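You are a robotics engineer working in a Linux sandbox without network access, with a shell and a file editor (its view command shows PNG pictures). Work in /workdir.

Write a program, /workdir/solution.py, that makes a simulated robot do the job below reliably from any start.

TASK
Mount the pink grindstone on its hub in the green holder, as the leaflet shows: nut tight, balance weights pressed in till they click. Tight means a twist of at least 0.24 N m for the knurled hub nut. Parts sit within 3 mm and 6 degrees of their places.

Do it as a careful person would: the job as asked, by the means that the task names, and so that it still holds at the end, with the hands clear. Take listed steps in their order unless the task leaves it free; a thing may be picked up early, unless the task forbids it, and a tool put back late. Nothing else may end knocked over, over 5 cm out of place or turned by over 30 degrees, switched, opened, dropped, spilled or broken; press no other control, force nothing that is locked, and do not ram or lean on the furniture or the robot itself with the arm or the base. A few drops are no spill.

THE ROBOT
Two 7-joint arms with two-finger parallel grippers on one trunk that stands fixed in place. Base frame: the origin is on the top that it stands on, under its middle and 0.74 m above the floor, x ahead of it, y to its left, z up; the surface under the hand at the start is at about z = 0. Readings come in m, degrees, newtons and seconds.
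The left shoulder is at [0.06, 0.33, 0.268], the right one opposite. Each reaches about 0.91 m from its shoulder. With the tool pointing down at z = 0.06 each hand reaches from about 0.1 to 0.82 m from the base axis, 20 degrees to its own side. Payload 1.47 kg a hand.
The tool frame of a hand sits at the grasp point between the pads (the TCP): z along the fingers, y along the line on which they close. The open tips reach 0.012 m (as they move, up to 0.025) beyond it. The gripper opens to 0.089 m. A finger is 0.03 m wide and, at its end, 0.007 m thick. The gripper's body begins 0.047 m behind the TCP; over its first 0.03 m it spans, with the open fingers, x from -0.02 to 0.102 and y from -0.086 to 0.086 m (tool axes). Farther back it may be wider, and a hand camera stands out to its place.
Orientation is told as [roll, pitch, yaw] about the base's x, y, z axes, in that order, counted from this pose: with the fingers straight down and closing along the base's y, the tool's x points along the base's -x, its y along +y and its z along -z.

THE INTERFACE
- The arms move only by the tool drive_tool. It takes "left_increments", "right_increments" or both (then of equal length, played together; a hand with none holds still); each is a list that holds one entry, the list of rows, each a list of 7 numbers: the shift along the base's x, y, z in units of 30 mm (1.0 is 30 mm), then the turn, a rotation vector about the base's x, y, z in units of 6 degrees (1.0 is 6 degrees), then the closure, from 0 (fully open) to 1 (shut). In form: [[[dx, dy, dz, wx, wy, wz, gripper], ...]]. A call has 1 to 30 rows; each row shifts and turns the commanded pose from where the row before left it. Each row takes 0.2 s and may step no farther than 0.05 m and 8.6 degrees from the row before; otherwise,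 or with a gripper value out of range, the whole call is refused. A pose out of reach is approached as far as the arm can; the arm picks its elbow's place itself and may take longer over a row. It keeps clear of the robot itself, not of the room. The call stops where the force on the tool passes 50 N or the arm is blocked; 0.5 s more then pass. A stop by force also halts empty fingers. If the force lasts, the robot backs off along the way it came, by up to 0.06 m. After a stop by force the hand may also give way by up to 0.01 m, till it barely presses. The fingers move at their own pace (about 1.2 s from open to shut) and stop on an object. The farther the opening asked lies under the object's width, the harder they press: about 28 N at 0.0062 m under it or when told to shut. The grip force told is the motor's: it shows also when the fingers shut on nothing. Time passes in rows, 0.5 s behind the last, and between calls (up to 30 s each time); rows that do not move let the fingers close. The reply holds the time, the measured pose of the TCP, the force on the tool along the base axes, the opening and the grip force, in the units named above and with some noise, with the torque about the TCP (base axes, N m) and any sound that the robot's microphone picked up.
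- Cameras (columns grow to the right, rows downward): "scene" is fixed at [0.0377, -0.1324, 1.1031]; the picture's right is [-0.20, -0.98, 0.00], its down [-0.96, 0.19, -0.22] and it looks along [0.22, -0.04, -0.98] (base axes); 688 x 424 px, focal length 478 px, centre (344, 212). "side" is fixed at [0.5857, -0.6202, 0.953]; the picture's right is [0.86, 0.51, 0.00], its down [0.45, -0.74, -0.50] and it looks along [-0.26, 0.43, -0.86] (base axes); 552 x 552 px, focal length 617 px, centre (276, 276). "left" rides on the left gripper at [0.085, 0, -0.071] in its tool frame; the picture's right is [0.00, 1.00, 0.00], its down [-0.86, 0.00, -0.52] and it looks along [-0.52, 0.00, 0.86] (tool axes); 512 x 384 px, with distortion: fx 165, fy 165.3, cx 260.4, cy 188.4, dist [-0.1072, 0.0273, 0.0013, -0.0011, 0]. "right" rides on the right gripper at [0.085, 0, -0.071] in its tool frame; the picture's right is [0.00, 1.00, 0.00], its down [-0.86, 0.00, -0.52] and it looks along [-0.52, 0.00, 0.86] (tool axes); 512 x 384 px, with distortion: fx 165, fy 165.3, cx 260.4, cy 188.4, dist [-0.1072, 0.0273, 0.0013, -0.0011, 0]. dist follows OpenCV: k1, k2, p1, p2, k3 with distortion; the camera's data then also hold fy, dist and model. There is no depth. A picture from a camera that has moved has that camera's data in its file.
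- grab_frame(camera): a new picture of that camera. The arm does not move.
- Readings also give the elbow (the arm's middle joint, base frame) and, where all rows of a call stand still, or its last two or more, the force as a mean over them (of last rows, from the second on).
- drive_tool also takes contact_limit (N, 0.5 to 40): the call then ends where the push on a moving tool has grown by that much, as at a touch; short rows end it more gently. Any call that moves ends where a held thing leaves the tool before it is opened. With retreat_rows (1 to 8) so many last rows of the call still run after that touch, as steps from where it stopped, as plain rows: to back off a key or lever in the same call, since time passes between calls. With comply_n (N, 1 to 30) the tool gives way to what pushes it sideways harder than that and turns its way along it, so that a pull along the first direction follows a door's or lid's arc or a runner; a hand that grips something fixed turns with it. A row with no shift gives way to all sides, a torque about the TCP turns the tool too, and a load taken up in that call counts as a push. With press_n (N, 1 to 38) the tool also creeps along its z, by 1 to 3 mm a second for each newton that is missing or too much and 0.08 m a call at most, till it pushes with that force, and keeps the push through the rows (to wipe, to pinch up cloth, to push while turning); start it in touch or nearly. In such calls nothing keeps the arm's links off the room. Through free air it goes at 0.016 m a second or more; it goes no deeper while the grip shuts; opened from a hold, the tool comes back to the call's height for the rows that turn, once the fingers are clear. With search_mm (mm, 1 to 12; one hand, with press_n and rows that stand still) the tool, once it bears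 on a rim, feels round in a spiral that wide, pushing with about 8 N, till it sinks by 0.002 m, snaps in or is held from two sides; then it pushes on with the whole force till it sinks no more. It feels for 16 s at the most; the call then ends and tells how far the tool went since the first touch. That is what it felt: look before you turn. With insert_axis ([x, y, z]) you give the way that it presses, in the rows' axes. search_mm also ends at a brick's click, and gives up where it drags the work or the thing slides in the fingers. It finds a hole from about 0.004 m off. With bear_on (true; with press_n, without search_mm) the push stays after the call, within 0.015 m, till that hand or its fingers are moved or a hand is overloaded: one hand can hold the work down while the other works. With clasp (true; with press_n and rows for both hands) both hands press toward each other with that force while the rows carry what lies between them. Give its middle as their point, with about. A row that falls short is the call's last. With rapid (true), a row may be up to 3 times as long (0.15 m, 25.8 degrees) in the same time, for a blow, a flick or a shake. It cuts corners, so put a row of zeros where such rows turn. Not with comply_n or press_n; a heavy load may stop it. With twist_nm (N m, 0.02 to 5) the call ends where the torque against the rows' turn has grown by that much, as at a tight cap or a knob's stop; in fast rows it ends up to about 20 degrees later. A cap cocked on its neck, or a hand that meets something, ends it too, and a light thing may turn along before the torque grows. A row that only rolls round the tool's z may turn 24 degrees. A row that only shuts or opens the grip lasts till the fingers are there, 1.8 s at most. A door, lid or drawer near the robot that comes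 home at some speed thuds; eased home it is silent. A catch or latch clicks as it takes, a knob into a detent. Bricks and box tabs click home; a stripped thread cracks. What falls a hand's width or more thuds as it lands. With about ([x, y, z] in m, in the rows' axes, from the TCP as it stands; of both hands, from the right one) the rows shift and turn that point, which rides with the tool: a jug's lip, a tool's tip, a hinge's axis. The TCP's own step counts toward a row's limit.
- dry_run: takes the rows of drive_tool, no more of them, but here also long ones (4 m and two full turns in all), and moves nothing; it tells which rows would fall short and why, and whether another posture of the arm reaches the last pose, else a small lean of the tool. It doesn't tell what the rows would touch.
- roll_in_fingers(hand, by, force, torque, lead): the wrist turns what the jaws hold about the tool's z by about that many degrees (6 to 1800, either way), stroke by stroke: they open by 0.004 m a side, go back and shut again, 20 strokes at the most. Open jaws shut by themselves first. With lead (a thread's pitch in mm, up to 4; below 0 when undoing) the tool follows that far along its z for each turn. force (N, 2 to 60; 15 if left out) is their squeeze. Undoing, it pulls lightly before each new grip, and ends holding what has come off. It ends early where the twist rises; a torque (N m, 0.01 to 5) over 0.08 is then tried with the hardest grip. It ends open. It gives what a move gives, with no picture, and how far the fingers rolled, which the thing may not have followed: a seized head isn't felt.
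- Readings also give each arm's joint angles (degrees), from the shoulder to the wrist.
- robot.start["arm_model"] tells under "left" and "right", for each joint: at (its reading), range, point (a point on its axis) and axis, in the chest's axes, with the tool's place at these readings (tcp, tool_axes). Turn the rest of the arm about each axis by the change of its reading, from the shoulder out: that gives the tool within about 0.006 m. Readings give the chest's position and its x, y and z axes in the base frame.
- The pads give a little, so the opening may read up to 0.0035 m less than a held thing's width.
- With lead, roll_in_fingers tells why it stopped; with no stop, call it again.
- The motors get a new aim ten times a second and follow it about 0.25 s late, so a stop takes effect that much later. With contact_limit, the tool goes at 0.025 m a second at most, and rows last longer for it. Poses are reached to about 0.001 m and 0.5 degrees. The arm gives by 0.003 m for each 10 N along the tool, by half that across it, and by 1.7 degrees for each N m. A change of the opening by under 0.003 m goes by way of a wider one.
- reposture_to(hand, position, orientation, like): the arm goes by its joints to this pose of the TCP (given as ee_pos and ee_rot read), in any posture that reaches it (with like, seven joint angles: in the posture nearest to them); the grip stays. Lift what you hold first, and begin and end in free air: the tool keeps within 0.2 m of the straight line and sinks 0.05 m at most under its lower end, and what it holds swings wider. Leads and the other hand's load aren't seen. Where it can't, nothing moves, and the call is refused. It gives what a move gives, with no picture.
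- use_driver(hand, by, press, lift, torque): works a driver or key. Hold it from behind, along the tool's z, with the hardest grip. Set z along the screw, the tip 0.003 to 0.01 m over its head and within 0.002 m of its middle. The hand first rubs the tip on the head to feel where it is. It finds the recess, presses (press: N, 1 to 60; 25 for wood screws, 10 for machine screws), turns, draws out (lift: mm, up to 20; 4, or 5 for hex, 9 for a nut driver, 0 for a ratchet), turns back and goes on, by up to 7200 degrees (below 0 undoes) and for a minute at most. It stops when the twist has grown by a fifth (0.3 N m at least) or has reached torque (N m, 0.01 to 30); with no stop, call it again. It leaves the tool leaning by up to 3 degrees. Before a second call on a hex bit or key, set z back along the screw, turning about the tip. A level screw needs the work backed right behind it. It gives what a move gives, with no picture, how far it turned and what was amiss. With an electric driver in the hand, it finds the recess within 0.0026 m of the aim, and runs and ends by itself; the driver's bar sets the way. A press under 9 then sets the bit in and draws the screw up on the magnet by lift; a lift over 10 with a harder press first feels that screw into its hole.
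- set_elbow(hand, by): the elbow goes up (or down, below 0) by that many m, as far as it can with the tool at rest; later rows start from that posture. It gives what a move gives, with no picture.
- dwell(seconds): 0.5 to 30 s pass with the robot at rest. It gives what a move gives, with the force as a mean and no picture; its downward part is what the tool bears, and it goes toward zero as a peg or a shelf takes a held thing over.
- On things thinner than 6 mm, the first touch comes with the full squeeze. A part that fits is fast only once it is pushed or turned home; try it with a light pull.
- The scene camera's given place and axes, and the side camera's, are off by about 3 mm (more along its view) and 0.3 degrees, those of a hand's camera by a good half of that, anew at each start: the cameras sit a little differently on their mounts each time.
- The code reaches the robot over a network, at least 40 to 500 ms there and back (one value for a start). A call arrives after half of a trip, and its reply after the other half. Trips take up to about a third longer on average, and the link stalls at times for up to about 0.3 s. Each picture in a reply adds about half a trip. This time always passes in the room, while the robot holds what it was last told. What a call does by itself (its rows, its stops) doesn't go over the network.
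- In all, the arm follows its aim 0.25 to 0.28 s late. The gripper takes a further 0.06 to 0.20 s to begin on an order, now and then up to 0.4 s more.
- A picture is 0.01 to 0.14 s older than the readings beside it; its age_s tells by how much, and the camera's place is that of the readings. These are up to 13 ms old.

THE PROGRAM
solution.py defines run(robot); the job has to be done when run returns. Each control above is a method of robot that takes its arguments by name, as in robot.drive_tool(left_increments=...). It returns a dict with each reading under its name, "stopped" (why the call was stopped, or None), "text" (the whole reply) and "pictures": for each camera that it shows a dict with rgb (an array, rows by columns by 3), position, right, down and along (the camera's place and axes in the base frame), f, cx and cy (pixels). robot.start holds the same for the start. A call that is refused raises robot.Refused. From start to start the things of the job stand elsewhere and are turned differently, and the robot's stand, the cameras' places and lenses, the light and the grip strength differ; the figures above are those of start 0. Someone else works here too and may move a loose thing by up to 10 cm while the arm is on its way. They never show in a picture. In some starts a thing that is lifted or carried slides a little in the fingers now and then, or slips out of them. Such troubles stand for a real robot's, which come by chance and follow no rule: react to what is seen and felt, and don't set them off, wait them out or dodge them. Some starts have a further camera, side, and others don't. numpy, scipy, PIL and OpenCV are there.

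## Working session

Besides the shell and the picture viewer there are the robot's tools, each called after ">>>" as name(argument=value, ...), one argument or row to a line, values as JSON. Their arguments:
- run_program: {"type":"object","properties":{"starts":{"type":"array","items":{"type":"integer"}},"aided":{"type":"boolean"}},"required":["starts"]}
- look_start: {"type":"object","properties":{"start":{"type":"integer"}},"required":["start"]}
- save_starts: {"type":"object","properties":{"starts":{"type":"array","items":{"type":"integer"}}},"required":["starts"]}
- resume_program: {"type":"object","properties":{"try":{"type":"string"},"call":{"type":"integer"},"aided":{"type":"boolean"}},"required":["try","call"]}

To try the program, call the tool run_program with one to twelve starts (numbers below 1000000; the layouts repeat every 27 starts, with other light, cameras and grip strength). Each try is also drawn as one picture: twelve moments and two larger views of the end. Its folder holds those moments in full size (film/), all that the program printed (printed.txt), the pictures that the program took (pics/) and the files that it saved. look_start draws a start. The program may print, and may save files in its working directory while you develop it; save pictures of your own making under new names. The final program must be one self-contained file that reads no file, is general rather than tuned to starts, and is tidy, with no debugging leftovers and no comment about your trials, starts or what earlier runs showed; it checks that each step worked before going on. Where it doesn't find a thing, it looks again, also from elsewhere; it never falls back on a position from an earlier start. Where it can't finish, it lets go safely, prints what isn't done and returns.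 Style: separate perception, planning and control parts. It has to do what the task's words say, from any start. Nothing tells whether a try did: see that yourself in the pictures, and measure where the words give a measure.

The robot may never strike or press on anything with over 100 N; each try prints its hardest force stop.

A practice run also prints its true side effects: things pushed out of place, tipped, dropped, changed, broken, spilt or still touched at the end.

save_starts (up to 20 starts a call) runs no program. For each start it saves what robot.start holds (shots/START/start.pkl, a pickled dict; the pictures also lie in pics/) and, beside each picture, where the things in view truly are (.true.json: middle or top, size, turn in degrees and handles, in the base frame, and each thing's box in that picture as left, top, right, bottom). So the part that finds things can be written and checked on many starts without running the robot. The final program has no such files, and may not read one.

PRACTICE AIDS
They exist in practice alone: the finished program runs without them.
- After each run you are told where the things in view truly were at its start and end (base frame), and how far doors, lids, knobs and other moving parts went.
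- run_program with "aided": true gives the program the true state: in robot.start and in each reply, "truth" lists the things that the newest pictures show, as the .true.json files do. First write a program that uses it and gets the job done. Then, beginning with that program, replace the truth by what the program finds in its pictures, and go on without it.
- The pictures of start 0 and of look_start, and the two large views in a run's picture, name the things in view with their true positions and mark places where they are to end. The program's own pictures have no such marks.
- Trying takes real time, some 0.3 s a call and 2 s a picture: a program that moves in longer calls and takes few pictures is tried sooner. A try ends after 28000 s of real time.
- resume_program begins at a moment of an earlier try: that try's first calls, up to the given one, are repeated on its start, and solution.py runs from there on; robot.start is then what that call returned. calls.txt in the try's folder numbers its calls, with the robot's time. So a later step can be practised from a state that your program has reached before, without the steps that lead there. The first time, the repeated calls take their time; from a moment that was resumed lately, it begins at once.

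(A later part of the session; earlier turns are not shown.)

>>> run_program(
  starts=[353,354,356,357,360,361,363,366,368,371,372,375],
)

```text
start 353: the program ran to its end; ended at 698 s after 380 calls; force stops 0; side effects: none; picture: runs/063_start353/film.png
truly, at the start (base frame, m): wheel hub middle [0.421, -0.044, 0.035], turned -145.0 degrees; blue card blotter middle [0.293, 0.267, 0.021], turned -61.0 degrees; pink grindstone middle [0.362, -0.323, 0.038], turned -106.0 degrees; blue card blotter middle [0.339, 0.183, 0.021], turned -61.0 degrees; outer flange middle [0.188, 0.202, 0.006], turned 58.0 degrees; knurled hub nut middle [0.304, 0.074, 0.01], turned 124.0 degrees; brass balance weight middle [0.219, -0.182, 0.012], turned 92.0 degrees; brass balance weight middle [0.31, -0.182, 0.012], turned -170.0 degrees; brass balance weight middle [0.239, -0.095, 0.012], turned 129.0 degrees; leaflet middle [0.634, -0.065, 0.133], turned -84.0 degrees; blotter board middle [0.316, 0.225, 0.013], turned -61.0 degrees; weight block middle [0.255, -0.31, 0.007], turned -90.0 degrees; wheel rest middle [0.362, -0.323, 0.019], turned -106.0 degrees
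truly, at the end (base frame, m): wheel hub middle [0.33, -0.075, 0.066], turned -178.0 degrees; blue card blotter middle [0.33, -0.075, 0.056], turned -94.0 degrees; pink grindstone middle [0.33, -0.075, 0.065], turned -98.0 degrees; blue card blotter middle [0.33, -0.075, 0.073], turned -43.0 degrees; outer flange middle [0.33, -0.075, 0.08], turned 31.0 degrees; knurled hub nut middle [0.33, -0.075, 0.095], turned 96.0 degrees; brass balance weight middle [0.34, -0.056, 0.091], turned 108.0 degrees; brass balance weight middle [0.341, -0.093, 0.091], turned -123.0 degrees; brass balance weight middle [0.308, -0.075, 0.091], turned 116.0 degrees; blotter board middle [0.316, 0.225, 0.013], turned -61.0 degrees; weight block middle [0.255, -0.31, 0.007], turned -90.0 degrees; wheel rest middle [0.362, -0.323, 0.019], turned -107.0 degrees
Done: hub into the holder.
Done: first blotter on.
Done: stone on.
Done: second blotter on.
Done: outer flange on.
Done: nut on the stud.
Done: nut tight.
Done: first weight in.
Done: second weight in.
Done: third weight in.

start 354: the program ran to its end; ended at 814 s after 398 calls; force stops 0; side effects: none; picture: runs/063_start354/film.png
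truly, at the start (base frame, m): wheel hub middle [0.22, 0.332, 0.035], turned 68.0 degrees; blue card blotter middle [0.417, 0.322, 0.021], turned -116.0 degrees; pink grindstone middle [0.352, -0.205, 0.038], turned -122.0 degrees; blue card blotter middle [0.376, 0.235, 0.021], turned -116.0 degrees; outer flange middle [0.329, 0.069, 0.006], turned -167.0 degrees; knurled hub nut middle [0.109, -0.139, 0.01], turned 11.0 degrees; brass balance weight middle [0.243, -0.005, 0.012], turned 71.0 degrees; brass balance weight middle [0.184, -0.115, 0.012], turned 120.0 degrees; brass balance weight middle [0.346, -0.35, 0.012], turned 64.0 degrees; wheel rest middle [0.352, -0.205, 0.019], turned -122.0 degrees; leaflet middle [0.596, -0.073, 0.133], turned -92.0 degrees; weight block middle [0.255, -0.31, 0.007], turned -90.0 degrees; blotter board middle [0.396, 0.278, 0.013], turned -116.0 degrees; black crate middle [0.67, -0.485, 0.052], turned -87.0 degrees
truly, at the end (base frame, m): wheel hub middle [0.33, -0.075, 0.066], turned -2.0 degrees; blue card blotter middle [0.33, -0.075, 0.073], turned -159.0 degrees; pink grindstone middle [0.33, -0.075, 0.065], turned -111.0 degrees; blue card blotter middle [0.33, -0.075, 0.056], turned -73.0 degrees; outer flange middle [0.33, -0.075, 0.08], turned 176.0 degrees; knurled hub nut middle [0.33, -0.075, 0.095], turned -3.0 degrees; brass balance weight middle [0.31, -0.084, 0.091], turned 126.0 degrees; brass balance weight middle [0.331, -0.053, 0.091], turned -170.0 degrees; brass balance weight middle [0.348, -0.087, 0.091], turned 29.0 degrees; weight block middle [0.255, -0.31, 0.007], turned -90.0 degrees; wheel rest middle [0.352, -0.205, 0.019], turned -122.0 degrees; blotter board middle [0.396, 0.278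, 0.013], turned -116.0 degrees; leaflet middle [0.596, -0.073, 0.133], turned -92.0 degrees
Done: hub into the holder.
Done: first blotter on.
Done: stone on.
Done: second blotter on.
Setback: the flange slipped out of the left hand.
Done: outer flange on.
Done: nut on the stud.
Done: nut tight.
Done: first weight in.
Done: second weight in.
Done: third weight in.

start 356: the program ran to its end; ended at 790 s after 390 calls; force stops 0; side effects: none; picture: runs/063_start356/film.png
truly, at the start (base frame, m): wheel hub middle [0.256, -0.047, 0.035], turned -19.0 degrees; blue card blotter middle [0.171, 0.128, 0.021], turned -73.0 degrees; pink grindstone middle [0.563, -0.324, 0.038], turned -17.0 degrees; blue card blotter middle [0.198, 0.036, 0.021], turned -73.0 degrees; outer flange middle [0.122, -0.032, 0.006], turned -5.0 degrees; knurled hub nut middle [0.19, -0.123, 0.01], turned 6.0 degrees; brass balance weight middle [0.494, -0.129, 0.012], turned -71.0 degrees; brass balance weight middle [0.343, -0.047, 0.012], turned -32.0 degrees; brass balance weight middle [0.412, -0.073, 0.012], turned 11.0 degrees; leaflet middle [0.587, 0.044, 0.133], turned -47.0 degrees; weight block middle [0.47, -0.393, 0.007], turned -45.0 degrees; wheel rest middle [0.563, -0.324, 0.019], turned -17.0 degrees; blotter board middle [0.185, 0.082, 0.013], turned -73.0 degrees
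truly, at the end (base frame, m): wheel hub middle [0.357, -0.173, 0.066], turned -47.0 degrees; blue card blotter middle [0.357, -0.173, 0.056], turned -117.0 degrees; pink grindstone middle [0.357, -0.174, 0.065], turned -30.0 degrees; blue card blotter middle [0.357, -0.173, 0.073], turned -86.0 degrees; outer flange middle [0.357, -0.174, 0.08], turned 43.0 degrees; knurled hub nut middle [0.357, -0.173, 0.095], turned 18.0 degrees; brass balance weight middle [0.372, -0.19, 0.091], turned 140.0 degrees; brass balance weight middle [0.364, -0.153, 0.091], turned -49.0 degrees; brass balance weight middle [0.336, -0.179, 0.091], turned 144.0 degrees; blotter board middle [0.185, 0.082, 0.013], turned -73.0 degrees; weight block middle [0.47, -0.393, 0.007], turned -45.0 degrees
Done: hub into the holder.
Done: first blotter on.
Done: stone on.
Done: second blotter on.
Done: outer flange on.
Done: nut on the stud.
Done: nut tight.
Done: first weight in.
Setback: the weight is no longer where it was seen.
Done: second weight in.
Done: third weight in.

start 357: the program ran to its end; ended at 738 s after 418 calls; force stops 0; side effects: none; picture: runs/063_start357/film.png
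truly, at the start (base frame, m): wheel hub middle [0.443, -0.076, 0.035], turned 82.0 degrees; blue card blotter middle [0.289, 0.267, 0.021], turned -123.0 degrees; pink grindstone middle [0.406, -0.228, 0.038], turned -92.0 degrees; blue card blotter middle [0.237, 0.187, 0.021], turned -123.0 degrees; outer flange middle [0.381, 0.051, 0.006], turned 39.0 degrees; knurled hub nut middle [0.221, -0.203, 0.01], turned 10.0 degrees; brass balance weight middle [0.153, -0.167, 0.012], turned 49.0 degrees; brass balance weight middle [0.304, -0.345, 0.012], turned -87.0 degrees; brass balance weight middle [0.191, -0.088, 0.012], turned 72.0 degrees; wheel rest middle [0.406, -0.228, 0.019], turned -92.0 degrees; leaflet middle [0.64, -0.025, 0.133], turned -92.0 degrees; black crate middle [0.67, -0.485, 0.052], turned -87.0 degrees; weight block middle [0.255, -0.31, 0.007], turned -90.0 degrees; blotter board middle [0.263, 0.227, 0.013], turned -123.0 degrees
truly, at the end (base frame, m): wheel hub middle [0.33, -0.075, 0.066], turned -2.0 degrees; blue card blotter middle [0.33, -0.075, 0.056], turned -140.0 degrees; pink grindstone middle [0.33, -0.075, 0.065], turned -84.0 degrees; blue card blotter middle [0.33, -0.075, 0.073], turned 175.0 degrees; outer flange middle [0.33, -0.075, 0.08], turned 38.0 degrees; knurled hub nut middle [0.33, -0.075, 0.095], turned -23.0 degrees; brass balance weight middle [0.308, -0.078, 0.091], turned 133.0 degrees; brass balance weight middle [0.343, -0.093, 0.091], turned -139.0 degrees; brass balance weight middle [0.338, -0.055, 0.091], turned 141.0 degrees; blotter board middle [0.263, 0.227, 0.013], turned -123.0 degrees; weight block middle [0.255, -0.31, 0.007], turned -90.0 degrees; wheel rest middle [0.406, -0.228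, 0.019], turned -92.0 degrees
Done: hub into the holder.
Done: first blotter on.
Done: stone on.
Done: second blotter on.
Done: outer flange on.
Done: nut on the stud.
Done: nut tight.
Done: first weight in.
Done: second weight in.
Done: third weight in.

start 360: the program ran to its end; ended at 497 s after 276 calls; force stops 0; side effects: none; picture: runs/063_start360/film.png
truly, at the start (base frame, m): wheel hub middle [0.294, -0.062, 0.035], turned -104.0 degrees; blue card blotter middle [0.144, 0.092, 0.021], turned -31.0 degrees; pink grindstone middle [0.525, -0.268, 0.038], turned -62.0 degrees; blue card blotter middle [0.226, 0.042, 0.021], turned -31.0 degrees; outer flange middle [0.207, -0.186, 0.006], turned -121.0 degrees; knurled hub nut middle [0.594, -0.334, 0.01], turned -158.0 degrees; brass balance weight middle [0.285, -0.323, 0.012], turned -103.0 degrees; brass balance weight middle [0.274, -0.23, 0.012], turned -8.0 degrees; brass balance weight middle [0.437, -0.128, 0.012], turned 101.0 degrees; leaflet middle [0.534, 0.056, 0.133], turned -49.0 degrees; wheel rest middle [0.525, -0.268, 0.019], turned -62.0 degrees; weight block middle [0.47, -0.393, 0.007], turned -45.0 degrees; blotter board middle [0.185, 0.067, 0.013], turned -31.0 degrees
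truly, at the end (base frame, m): wheel hub middle [0.357, -0.174, 0.066], turned -44.0 degrees; blue card blotter middle [0.357, -0.174, 0.056], turned -47.0 degrees; pink grindstone middle [0.519, -0.287, 0.01], turned -84.0 degrees; blue card blotter middle [0.226, 0.042, 0.021], turned -31.0 degrees; outer flange middle [0.207, -0.186, 0.006], turned -121.0 degrees; knurled hub nut middle [0.594, -0.334, 0.01], turned -158.0 degrees; brass balance weight middle [0.285, -0.323, 0.012], turned -103.0 degrees; brass balance weight middle [0.274, -0.23, 0.012], turned -8.0 degrees; brass balance weight middle [0.329, -0.004, 0.012], turned 71.0 degrees; wheel rest middle [0.672, -0.27, 0.019], turned -72.0 degrees; weight block middle [0.47, -0.393, 0.007], turned -45.0 degrees; blotter board middle [0.185, 0.067, 0.013], turned -31.0 degrees; black crate middle [0.887, -0.223, 0.052], turned -42.0 degrees; leaflet middle [0.534, 0.056, 0.133], turned -49.0 degrees
Done: hub into the holder.
Done: first blotter on.
Setback: the stone is neither seen nor felt between the hands.
Setback: there was no room for both hands beside the stone.
Setback: there was no room for both hands beside the stone.
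Setback: there was no room for both hands beside the stone.
Setback: there was no room for both hands beside the stone.
Setback: there was no room for both hands beside the stone.
Setback: there was no room for both hands beside the stone.
Setback: there was no room for both hands beside the stone.
Setback: there was no room for both hands beside the stone.
Setback: there was no room for both hands beside the stone.
Setback: there was no room for both hands beside the stone.
Setback: there was no room for both hands beside the stone.
Stopped: 12 attempts have failed. Not done: stone on, second blotter on, outer flange on, nut on the stud, nut tight, first weight in, second weight in, third weight in.

start 361: the program ran to its end; ended at 688 s after 384 calls; force stops 0; side effects: none; picture: runs/063_start361/film.png
truly, at the start (base frame, m): wheel hub middle [0.203, 0.226, 0.035], turned -147.0 degrees; blue card blotter middle [0.433, 0.235, 0.021], turned -104.0 degrees; pink grindstone middle [0.369, -0.309, 0.038], turned -99.0 degrees; blue card blotter middle [0.41, 0.142, 0.021], turned -104.0 degrees; outer flange middle [0.279, 0.067, 0.006], turned -123.0 degrees; knurled hub nut middle [0.13, -0.104, 0.01], turned -11.0 degrees; brass balance weight middle [0.21, -0.262, 0.012], turned 159.0 degrees; brass balance weight middle [0.32, -0.198, 0.012], turned -134.0 degrees; brass balance weight middle [0.179, -0.137, 0.012], turned -69.0 degrees; wheel rest middle [0.369, -0.309, 0.019], turned -99.0 degrees; blotter board middle [0.422, 0.189, 0.013], turned -104.0 degrees; weight block middle [0.255, -0.31, 0.007], turned -90.0 degrees; leaflet middle [0.634, -0.068, 0.133], turned -94.0 degrees; black crate middle [0.67, -0.485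, 0.052], turned -87.0 degrees
truly, at the end (base frame, m): wheel hub middle [0.33, -0.075, 0.066], turned 179.0 degrees; blue card blotter middle [0.33, -0.074, 0.056], turned -122.0 degrees; pink grindstone middle [0.33, -0.075, 0.065], turned -94.0 degrees; blue card blotter middle [0.33, -0.075, 0.073], turned -167.0 degrees; outer flange middle [0.33, -0.075, 0.08], turned -157.0 degrees; knurled hub nut middle [0.33, -0.075, 0.095], turned 16.0 degrees; brass balance weight middle [0.321, -0.055, 0.091], turned 167.0 degrees; brass balance weight middle [0.316, -0.092, 0.091], turned -171.0 degrees; brass balance weight middle [0.351, -0.078, 0.091], turned -91.0 degrees; blotter board middle [0.422, 0.189, 0.013], turned -104.0 degrees; weight block middle [0.255, -0.31, 0.007], turned -90.0 degrees; wheel rest middle [0.369, -0.31, 0.019], turned -98.0 degrees
Done: hub into the holder.
Done: first blotter on.
Done: stone on.
Done: second blotter on.
Done: outer flange on.
Done: nut on the stud.
Done: nut tight.
Done: first weight in.
Done: second weight in.
Done: third weight in.

start 363: the program ran to its end; ended at 717 s after 379 calls; force stops 0; side effects: none; picture: runs/063_start363/film.png
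truly, at the start (base frame, m): wheel hub middle [0.067, -0.199, 0.035], turned 93.0 degrees; blue card blotter middle [0.183, 0.001, 0.021], turned -29.0 degrees; pink grindstone middle [0.487, -0.297, 0.038], turned -61.0 degrees; blue card blotter middle [0.267, -0.046, 0.021], turned -29.0 degrees; outer flange middle [0.118, -0.091, 0.006], turned -81.0 degrees; knurled hub nut middle [0.288, -0.336, 0.01], turned -94.0 degrees; brass balance weight middle [0.452, -0.068, 0.012], turned -43.0 degrees; brass balance weight middle [0.483, -0.103, 0.012], turned -165.0 degrees; brass balance weight middle [0.435, -0.519, 0.012], turned 161.0 degrees; leaflet middle [0.518, 0.079, 0.133], turned -41.0 degrees; wheel rest middle [0.487, -0.297, 0.019], turned -61.0 degrees; weight block middle [0.47, -0.392, 0.007], turned -45.0 degrees; blotter board middle [0.225, -0.022, 0.013], turned -29.0 degrees; black crate middle [0.887, -0.223, 0.052], turned -42.0 degrees
truly, at the end (base frame, m): wheel hub middle [0.357, -0.173, 0.066], turned 43.0 degrees; blue card blotter middle [0.357, -0.173, 0.073], turned 14.0 degrees; pink grindstone middle [0.357, -0.174, 0.065], turned -72.0 degrees; blue card blotter middle [0.357, -0.173, 0.056], turned -16.0 degrees; outer flange middle [0.357, -0.174, 0.08], turned -37.0 degrees; knurled hub nut middle [0.357, -0.173, 0.095], turned -74.0 degrees; brass balance weight middle [0.344, -0.191, 0.091], turned 144.0 degrees; brass balance weight middle [0.379, -0.176, 0.091], turned -173.0 degrees; brass balance weight middle [0.349, -0.154, 0.091], turned -103.0 degrees; weight block middle [0.47, -0.392, 0.007], turned -45.0 degrees; wheel rest middle [0.487, -0.297, 0.019], turned -62.0 degrees
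Done: hub into the holder.
Done: first blotter on.
Done: stone on.
Done: second blotter on.
Done: outer flange on.
Done: nut on the stud.
Done: nut tight.
Done: first weight in.
Done: second weight in.
Done: third weight in.

start 366: the program ran to its end; ended at 1537 s after 746 calls; force stops 0; side effects: none; picture: runs/063_start366/film.png
truly, at the start (base frame, m): wheel hub middle [0.305, -0.002, 0.035], turned 6.0 degrees; blue card blotter middle [0.082, 0.075, 0.021], turned -27.0 degrees; pink grindstone middle [0.548, -0.29, 0.038], turned -61.0 degrees; blue card blotter middle [0.167, 0.032, 0.021], turned -27.0 degrees; outer flange middle [0.11, -0.092, 0.006], turned -161.0 degrees; knurled hub nut middle [0.274, -0.116, 0.01], turned 157.0 degrees; brass balance weight middle [0.49, -0.131, 0.012], turned 58.0 degrees; brass balance weight middle [0.265, -0.192, 0.012], turned -118.0 degrees; brass balance weight middle [0.42, -0.093, 0.012], turned 33.0 degrees; leaflet middle [0.553, 0.073, 0.133], turned -40.0 degrees
truly, at the end (base frame, m): wheel hub middle [0.357, -0.173, 0.066], turned 43.0 degrees; blue card blotter middle [0.357, -0.174, 0.056], turned -57.0 degrees; pink grindstone middle [0.357, -0.174, 0.065], turned -78.0 degrees; blue card blotter middle [0.357, -0.173, 0.073], turned -63.0 degrees; outer flange middle [0.357, -0.174, 0.08], turned -163.0 degrees; knurled hub nut middle [0.357, -0.173, 0.095], turned 145.0 degrees; brass balance weight middle [0.378, -0.179, 0.091], turned 1.0 degrees; brass balance weight middle [0.351, -0.153, 0.091], turned 52.0 degrees; brass balance weight middle [0.342, -0.19, 0.091], turned 59.0 degrees; blotter board middle [0.124, 0.054, 0.013], turned -27.0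 degrees; weight block middle [0.47, -0.393, 0.007], turned -45.0 degrees; leaflet middle [0.553, 0.073, 0.133], turned -40.0 degrees
Done: hub into the holder.
Done: first blotter on.
Done: stone on.
Done: second blotter on.
Done: outer flange on.
Done: nut on the stud.
Done: nut tight.
Done: first weight in.
Setback: the weight slipped out of the left hand.
Setback: the weight slipped out of the left hand.
Setback: no hand could take up the weight at [ 0.419 -0.115  0.006].
Setback: the weight slipped out of the left hand.
Done: second weight in.
Setback: no hand could take up the weight at [ 0.418 -0.115  0.006].
Setback: the weight first had to be moved to where there is more room.
Setback: the weight first had to be moved to where there is more room.
Done: third weight in.

start 368: the program ran to its end; ended at 730 s after 366 calls; force stops 0; side effects: none; picture: runs/063_start368/film.png
truly, at the start (base frame, m): wheel hub middle [0.161, -0.083, 0.035], turned -50.0 degrees; blue card blotter middle [0.165, 0.151, 0.021], turned -49.0 degrees; pink grindstone middle [0.512, -0.32, 0.038], turned -65.0 degrees; blue card blotter middle [0.228, 0.079, 0.021], turned -49.0 degrees; outer flange middle [0.147, -0.198, 0.006], turned 57.0 degrees; knurled hub nut middle [0.459, -0.122, 0.01], turned -172.0 degrees; brass balance weight middle [0.257, -0.099, 0.012], turned -95.0 degrees; brass balance weight middle [0.402, -0.248, 0.012], turned -47.0 degrees; brass balance weight middle [0.352, -0.369, 0.012], turned 104.0 degrees; leaflet middle [0.475, 0.059, 0.133], turned -47.0 degrees; weight block middle [0.47, -0.393, 0.007], turned -45.0 degrees; wheel rest middle [0.512, -0.32, 0.019], turned -65.0 degrees; blotter board middle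 [0.197, 0.115, 0.013], turned -49.0 degrees
truly, at the end (base frame, m): wheel hub middle [0.357, -0.173, 0.066], turned -44.0 degrees; blue card blotter middle [0.357, -0.173, 0.056], turned -74.0 degrees; pink grindstone middle [0.357, -0.174, 0.065], turned -64.0 degrees; blue card blotter middle [0.357, -0.173, 0.073], turned -74.0 degrees; outer flange middle [0.357, -0.174, 0.08], turned 74.0 degrees; knurled hub nut middle [0.357, -0.173, 0.095], turned 174.0 degrees; brass balance weight middle [0.341, -0.189, 0.091], turned -22.0 degrees; brass balance weight middle [0.351, -0.152, 0.091], turned 116.0 degrees; brass balance weight middle [0.377, -0.18, 0.091], turned 87.0 degrees; blotter board middle [0.197, 0.115, 0.013], turned -49.0 degrees; leaflet middle [0.475, 0.059, 0.133], turned -47.0 degrees
Done: hub into the holder.
Done: first blotter on.
Done: stone on.
Done: second blotter on.
Done: outer flange on.
Done: nut on the stud.
Done: nut tight.
Done: first weight in.
Done: second weight in.
Done: third weight in.

start 371: the program ran to its end; ended at 4389 s after 2240 calls; force stops 0; side effects: none; picture: runs/063_start371/film.png
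truly, at the start (base frame, m): wheel hub middle [0.043, -0.162, 0.035], turned -29.0 degrees; blue card blotter middle [0.039, 0.203, 0.021], turned -54.0 degrees; pink grindstone middle [0.441, -0.2, 0.038], turned -35.0 degrees; blue card blotter middle [0.095, 0.125, 0.021], turned -54.0 degrees; outer flange middle [0.257, 0.285, 0.006], turned -170.0 degrees; knurled hub nut middle [0.363, -0.026, 0.01], turned -138.0 degrees; brass balance weight middle [0.357, -0.416, 0.012], turned 5.0 degrees; brass balance weight middle [0.244, -0.014, 0.012], turned 44.0 degrees; brass balance weight middle [0.317, -0.33, 0.012], turned 80.0 degrees; black crate middle [0.817, -0.152, 0.052], turned -42.0 degrees; leaflet middle [0.468, 0.078, 0.133], turned -42.0 degrees; wheel rest middle [0.441, -0.2, 0.019], turned -35.0 degrees; weight block middle [0.4, -0.322, 0.007], turned -45.0 degrees
truly, at the end (base frame, m): wheel hub middle [0.286, -0.102, 0.066], turned -45.0 degrees; blue card blotter middle [0.286, -0.102, 0.073], turned -115.0 degrees; pink grindstone middle [0.286, -0.102, 0.065], turned 6.0 degrees; blue card blotter middle [0.286, -0.102, 0.056], turned -129.0 degrees; outer flange middle [0.222, 0.288, 0.006], turned 90.0 degrees; knurled hub nut middle [0.363, -0.026, 0.01], turned -138.0 degrees; brass balance weight middle [0.357, -0.416, 0.012], turned 5.0 degrees; brass balance weight middle [0.244, -0.014, 0.012], turned 44.0 degrees; brass balance weight middle [0.317, -0.33, 0.012], turned 80.0 degrees; weight block middle [0.4, -0.322, 0.007], turned -45.0 degrees; wheel rest middle [0.441, -0.2, 0.019], turned -35.0 degrees
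Done: hub into the holder.
Done: first blotter on.
Done: stone on.
Done: second blotter on.
Setback: the flange slipped out of the left hand.
Setback: no hand could take up the flange at [0.222 0.289 0.006].
Setback: no hand could take up the flange at [0.222 0.288 0.006].
Setback: no hand could take up the flange at [0.221 0.288 0.006].
Setback: no hand could take up the flange at [0.222 0.288 0.006].
Setback: no hand could take up the flange at [0.222 0.288 0.006].
Setback: no hand could take up the flange at [0.222 0.288 0.006].
Setback: the flange is no longer where it was seen.
Setback: no hand could take up the flange at [0.222 0.288 0.006].
Setback: no hand could take up the flange at [0.221 0.288 0.006].
Setback: no hand could take up the flange at [0.222 0.288 0.006].
Setback: no hand could take up the flange at [0.221 0.288 0.006].
Stopped: 12 attempts have failed. Not done: outer flange on, nut on the stud, nut tight, first weight in, second weight in, third weight in.

start 372: the program ran to its end; ended at 572 s after 262 calls; force stops 0; side effects: gw hub on the floor; picture: runs/063_start372/film.png
truly, at the start (base frame, m): wheel hub middle [0.155, 0.03, 0.035], turned 144.0 degrees; blue card blotter middle [0.34, 0.331, 0.021], turned -91.0 degrees; pink grindstone middle [0.374, -0.246, 0.038], turned -86.0 degrees; blue card blotter middle [0.338, 0.235, 0.021], turned -91.0 degrees; outer flange middle [0.209, 0.269, 0.006], turned -139.0 degrees; knurled hub nut middle [0.239, 0.085, 0.01], turned -141.0 degrees; brass balance weight middle [0.421, -0.02, 0.012], turned -160.0 degrees; brass balance weight middle [0.097, -0.241, 0.012], turned 76.0 degrees; brass balance weight middle [0.448, -0.142, 0.012], turned 27.0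 degrees; wheel rest middle [0.374, -0.246, 0.019], turned -86.0 degrees; leaflet middle [0.587, -0.098, 0.133], turned -89.0 degrees; weight block middle [0.255, -0.31, 0.007], turned -90.0 degrees; blotter board middle [0.339, 0.283, 0.013], turned -91.0 degrees
truly, at the end (base frame, m): wheel hub middle [-0.277, -0.058, -0.72], turned -15.0 degrees; blue card blotter middle [0.34, 0.331, 0.021], turned -91.0 degrees; pink grindstone middle [0.374, -0.246, 0.038], turned -86.0 degrees; blue card blotter middle [0.338, 0.235, 0.021], turned -91.0 degrees; outer flange middle [0.209, 0.269, 0.006], turned -139.0 degrees; knurled hub nut middle [0.239, 0.085, 0.01], turned -141.0 degrees; brass balance weight middle [0.421, -0.02, 0.012], turned -160.0 degrees; brass balance weight middle [0.097, -0.241, 0.012], turned 76.0 degrees; brass balance weight middle [0.448, -0.142, 0.012], turned 27.0 degrees; blotter board middle [0.339, 0.283, 0.013], turned -91.0 degrees; wheel rest middle [0.374, -0.246, 0.019], turned -86.0 degrees; weight block middle [0.255, -0.31, 0.007], turned -90.0 degrees; leaflet middle [0.587, -0.098, 0.133], turned -89.0 degrees
Setback: the hub slipped out of the left hand.
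Stopped: no loose hub is to be seen in a pose from which it can be mounted. Not done: hub into the holder, first blotter on, stone on, second blotter on, outer flange on, nut on the stud, nut tight, first weight in, second weight in, third weight in.

start 375: the program ran to its end; ended at 931 s after 410 calls; force stops 0; side effects: none; picture: runs/063_start375/film.png
truly, at the start (base frame, m): wheel hub middle [0.436, 0.293, 0.035], turned 27.0 degrees; blue card blotter middle [0.255, 0.216, 0.021], turned -128.0 degrees; pink grindstone middle [0.28, -0.266, 0.038], turned -85.0 degrees; blue card blotter middle [0.196, 0.14, 0.021], turned -128.0 degrees; outer flange middle [0.127, 0.002, 0.006], turned 96.0 degrees; knurled hub nut middle [0.366, 0.053, 0.01], turned 155.0 degrees; brass balance weight middle [0.225, -0.45, 0.012], turned -114.0 degrees; brass balance weight middle [0.229, 0.022, 0.012], turned -101.0 degrees; brass balance weight middle [0.374, -0.401, 0.012], turned 26.0 degrees; leaflet middle [0.53, -0.034, 0.133], turned -98.0 degrees; wheel rest middle [0.28, -0.266, 0.019], turned -85.0 degrees; blotter board middle [0.226, 0.178, 0.013], turned -128.0 degrees; weight block middle [0.205, -0.31, 0.007], turned -90.0 degrees; black crate middle [0.62, -0.485, 0.052], turned -87.0 degrees
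truly, at the end (base frame, m): wheel hub middle [0.28, -0.075, 0.066], turned -88.0 degrees; blue card blotter middle [0.28, -0.075, 0.056], turned -159.0 degrees; pink grindstone middle [0.28, -0.075, 0.065], turned -125.0 degrees; blue card blotter middle [0.28, -0.075, 0.073], turned -155.0 degrees; outer flange middle [0.28, -0.075, 0.08], turned 98.0 degrees; knurled hub nut middle [0.28, -0.075, 0.095], turned 123.0 degrees; brass balance weight middle [0.272, -0.095, 0.091], turned 163.0 degrees; brass balance weight middle [0.302, -0.072, 0.091], turned 146.0 degrees; brass balance weight middle [0.267, -0.058, 0.091], turned 123.0 degrees; wheel rest middle [0.28, -0.266, 0.019], turned -85.0 degrees; blotter board middle [0.226, 0.178, 0.013], turned -128.0 degrees; weight block middle [0.205, -0.31, 0.007], turned -90.0 degrees; leaflet middle [0.53, -0.034, 0.133], turned -98.0 degrees; black crate middle [0.62, -0.485, 0.052], turned -87.0 degrees
Done: hub into the holder.
Done: first blotter on.
Done: stone on.
Done: second blotter on.
Done: outer flange on.
Done: nut on the stud.
Done: nut tight.
Done: first weight in.
Done: second weight in.
Done: third weight in.
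```

View /workdir/runs/063_start360/film.png

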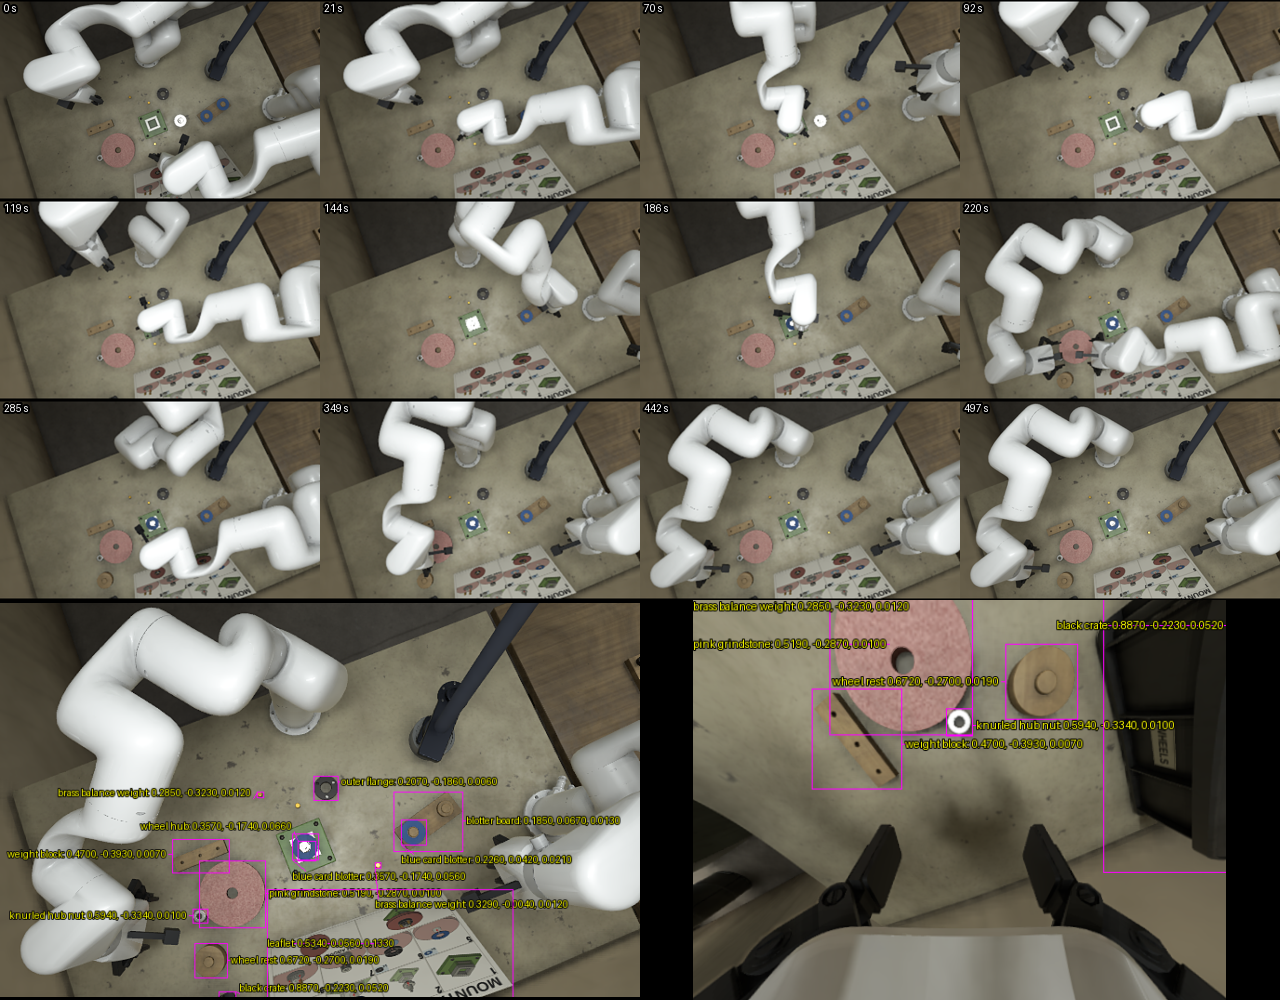

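View /workdir/runs/063_start371/film.png

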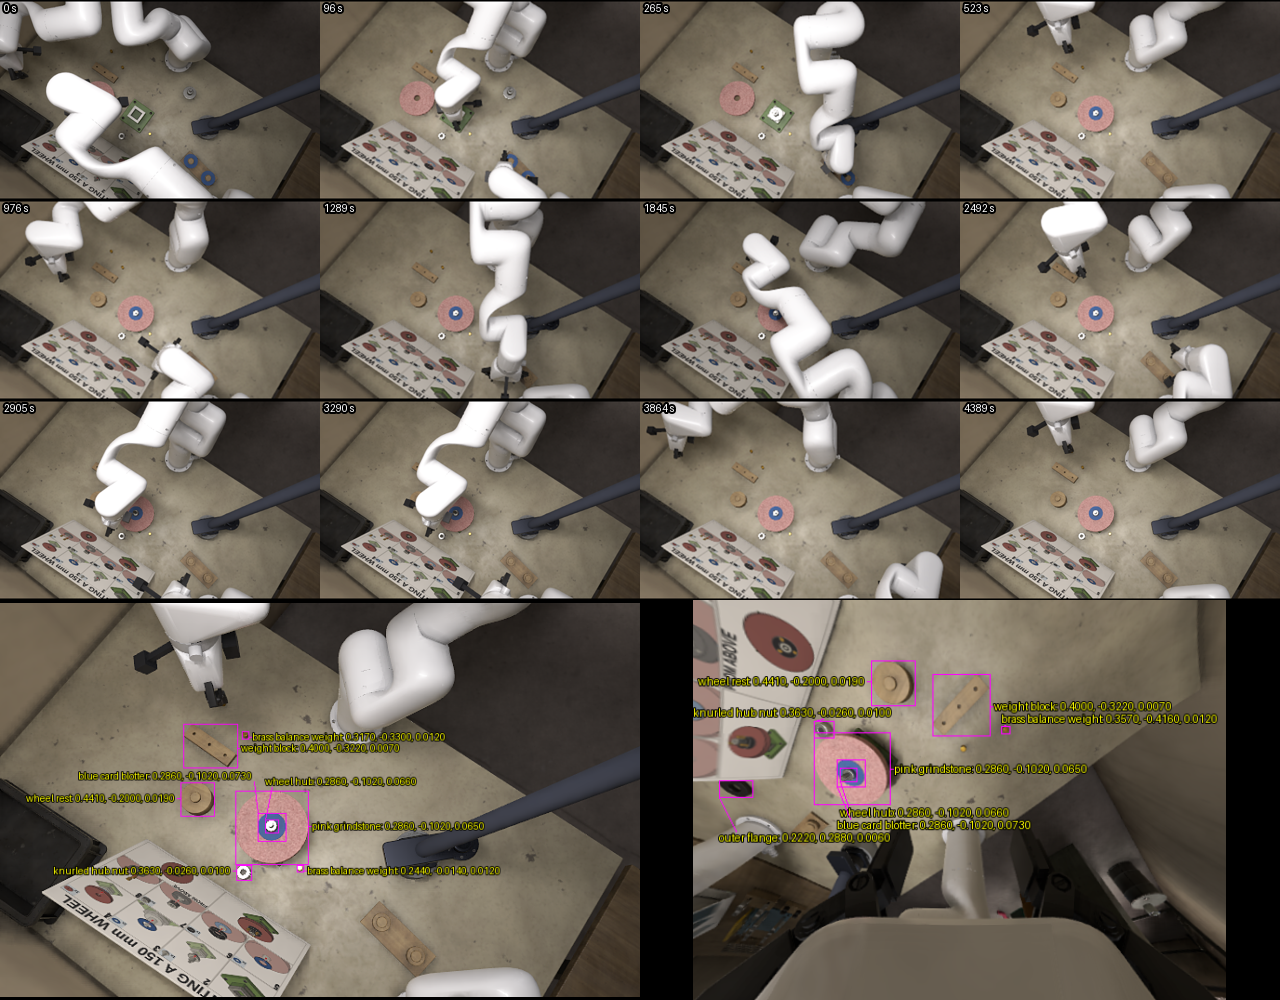

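View /workdir/runs/063_start372/film.png

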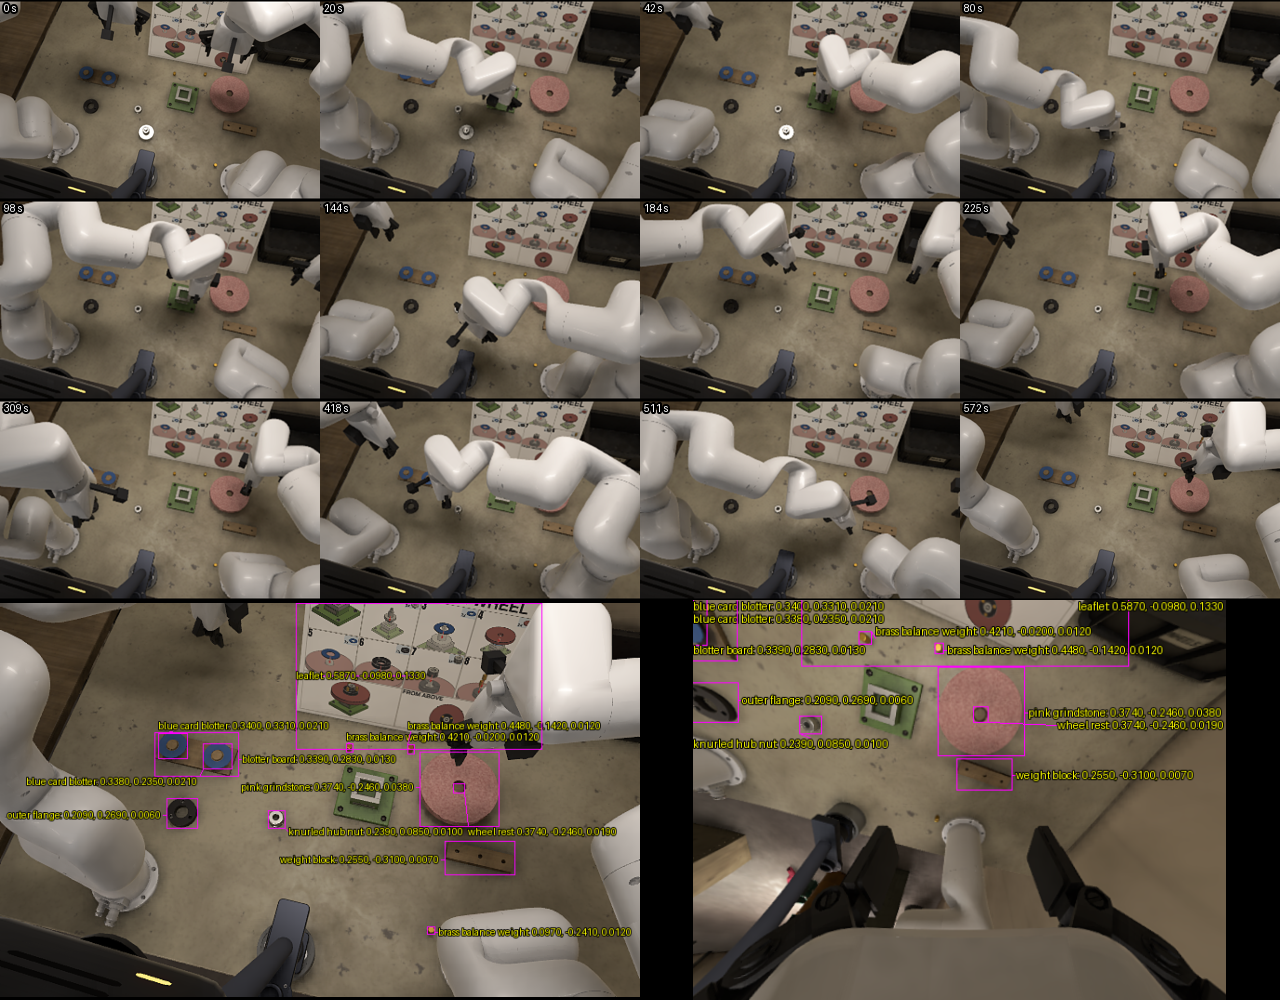

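```bash
cd /workdir; cmp solution.py runs/063_start375/solution.py && echo same; grep -c "DBG\|truth" solution.py
```

```text
same
0
```

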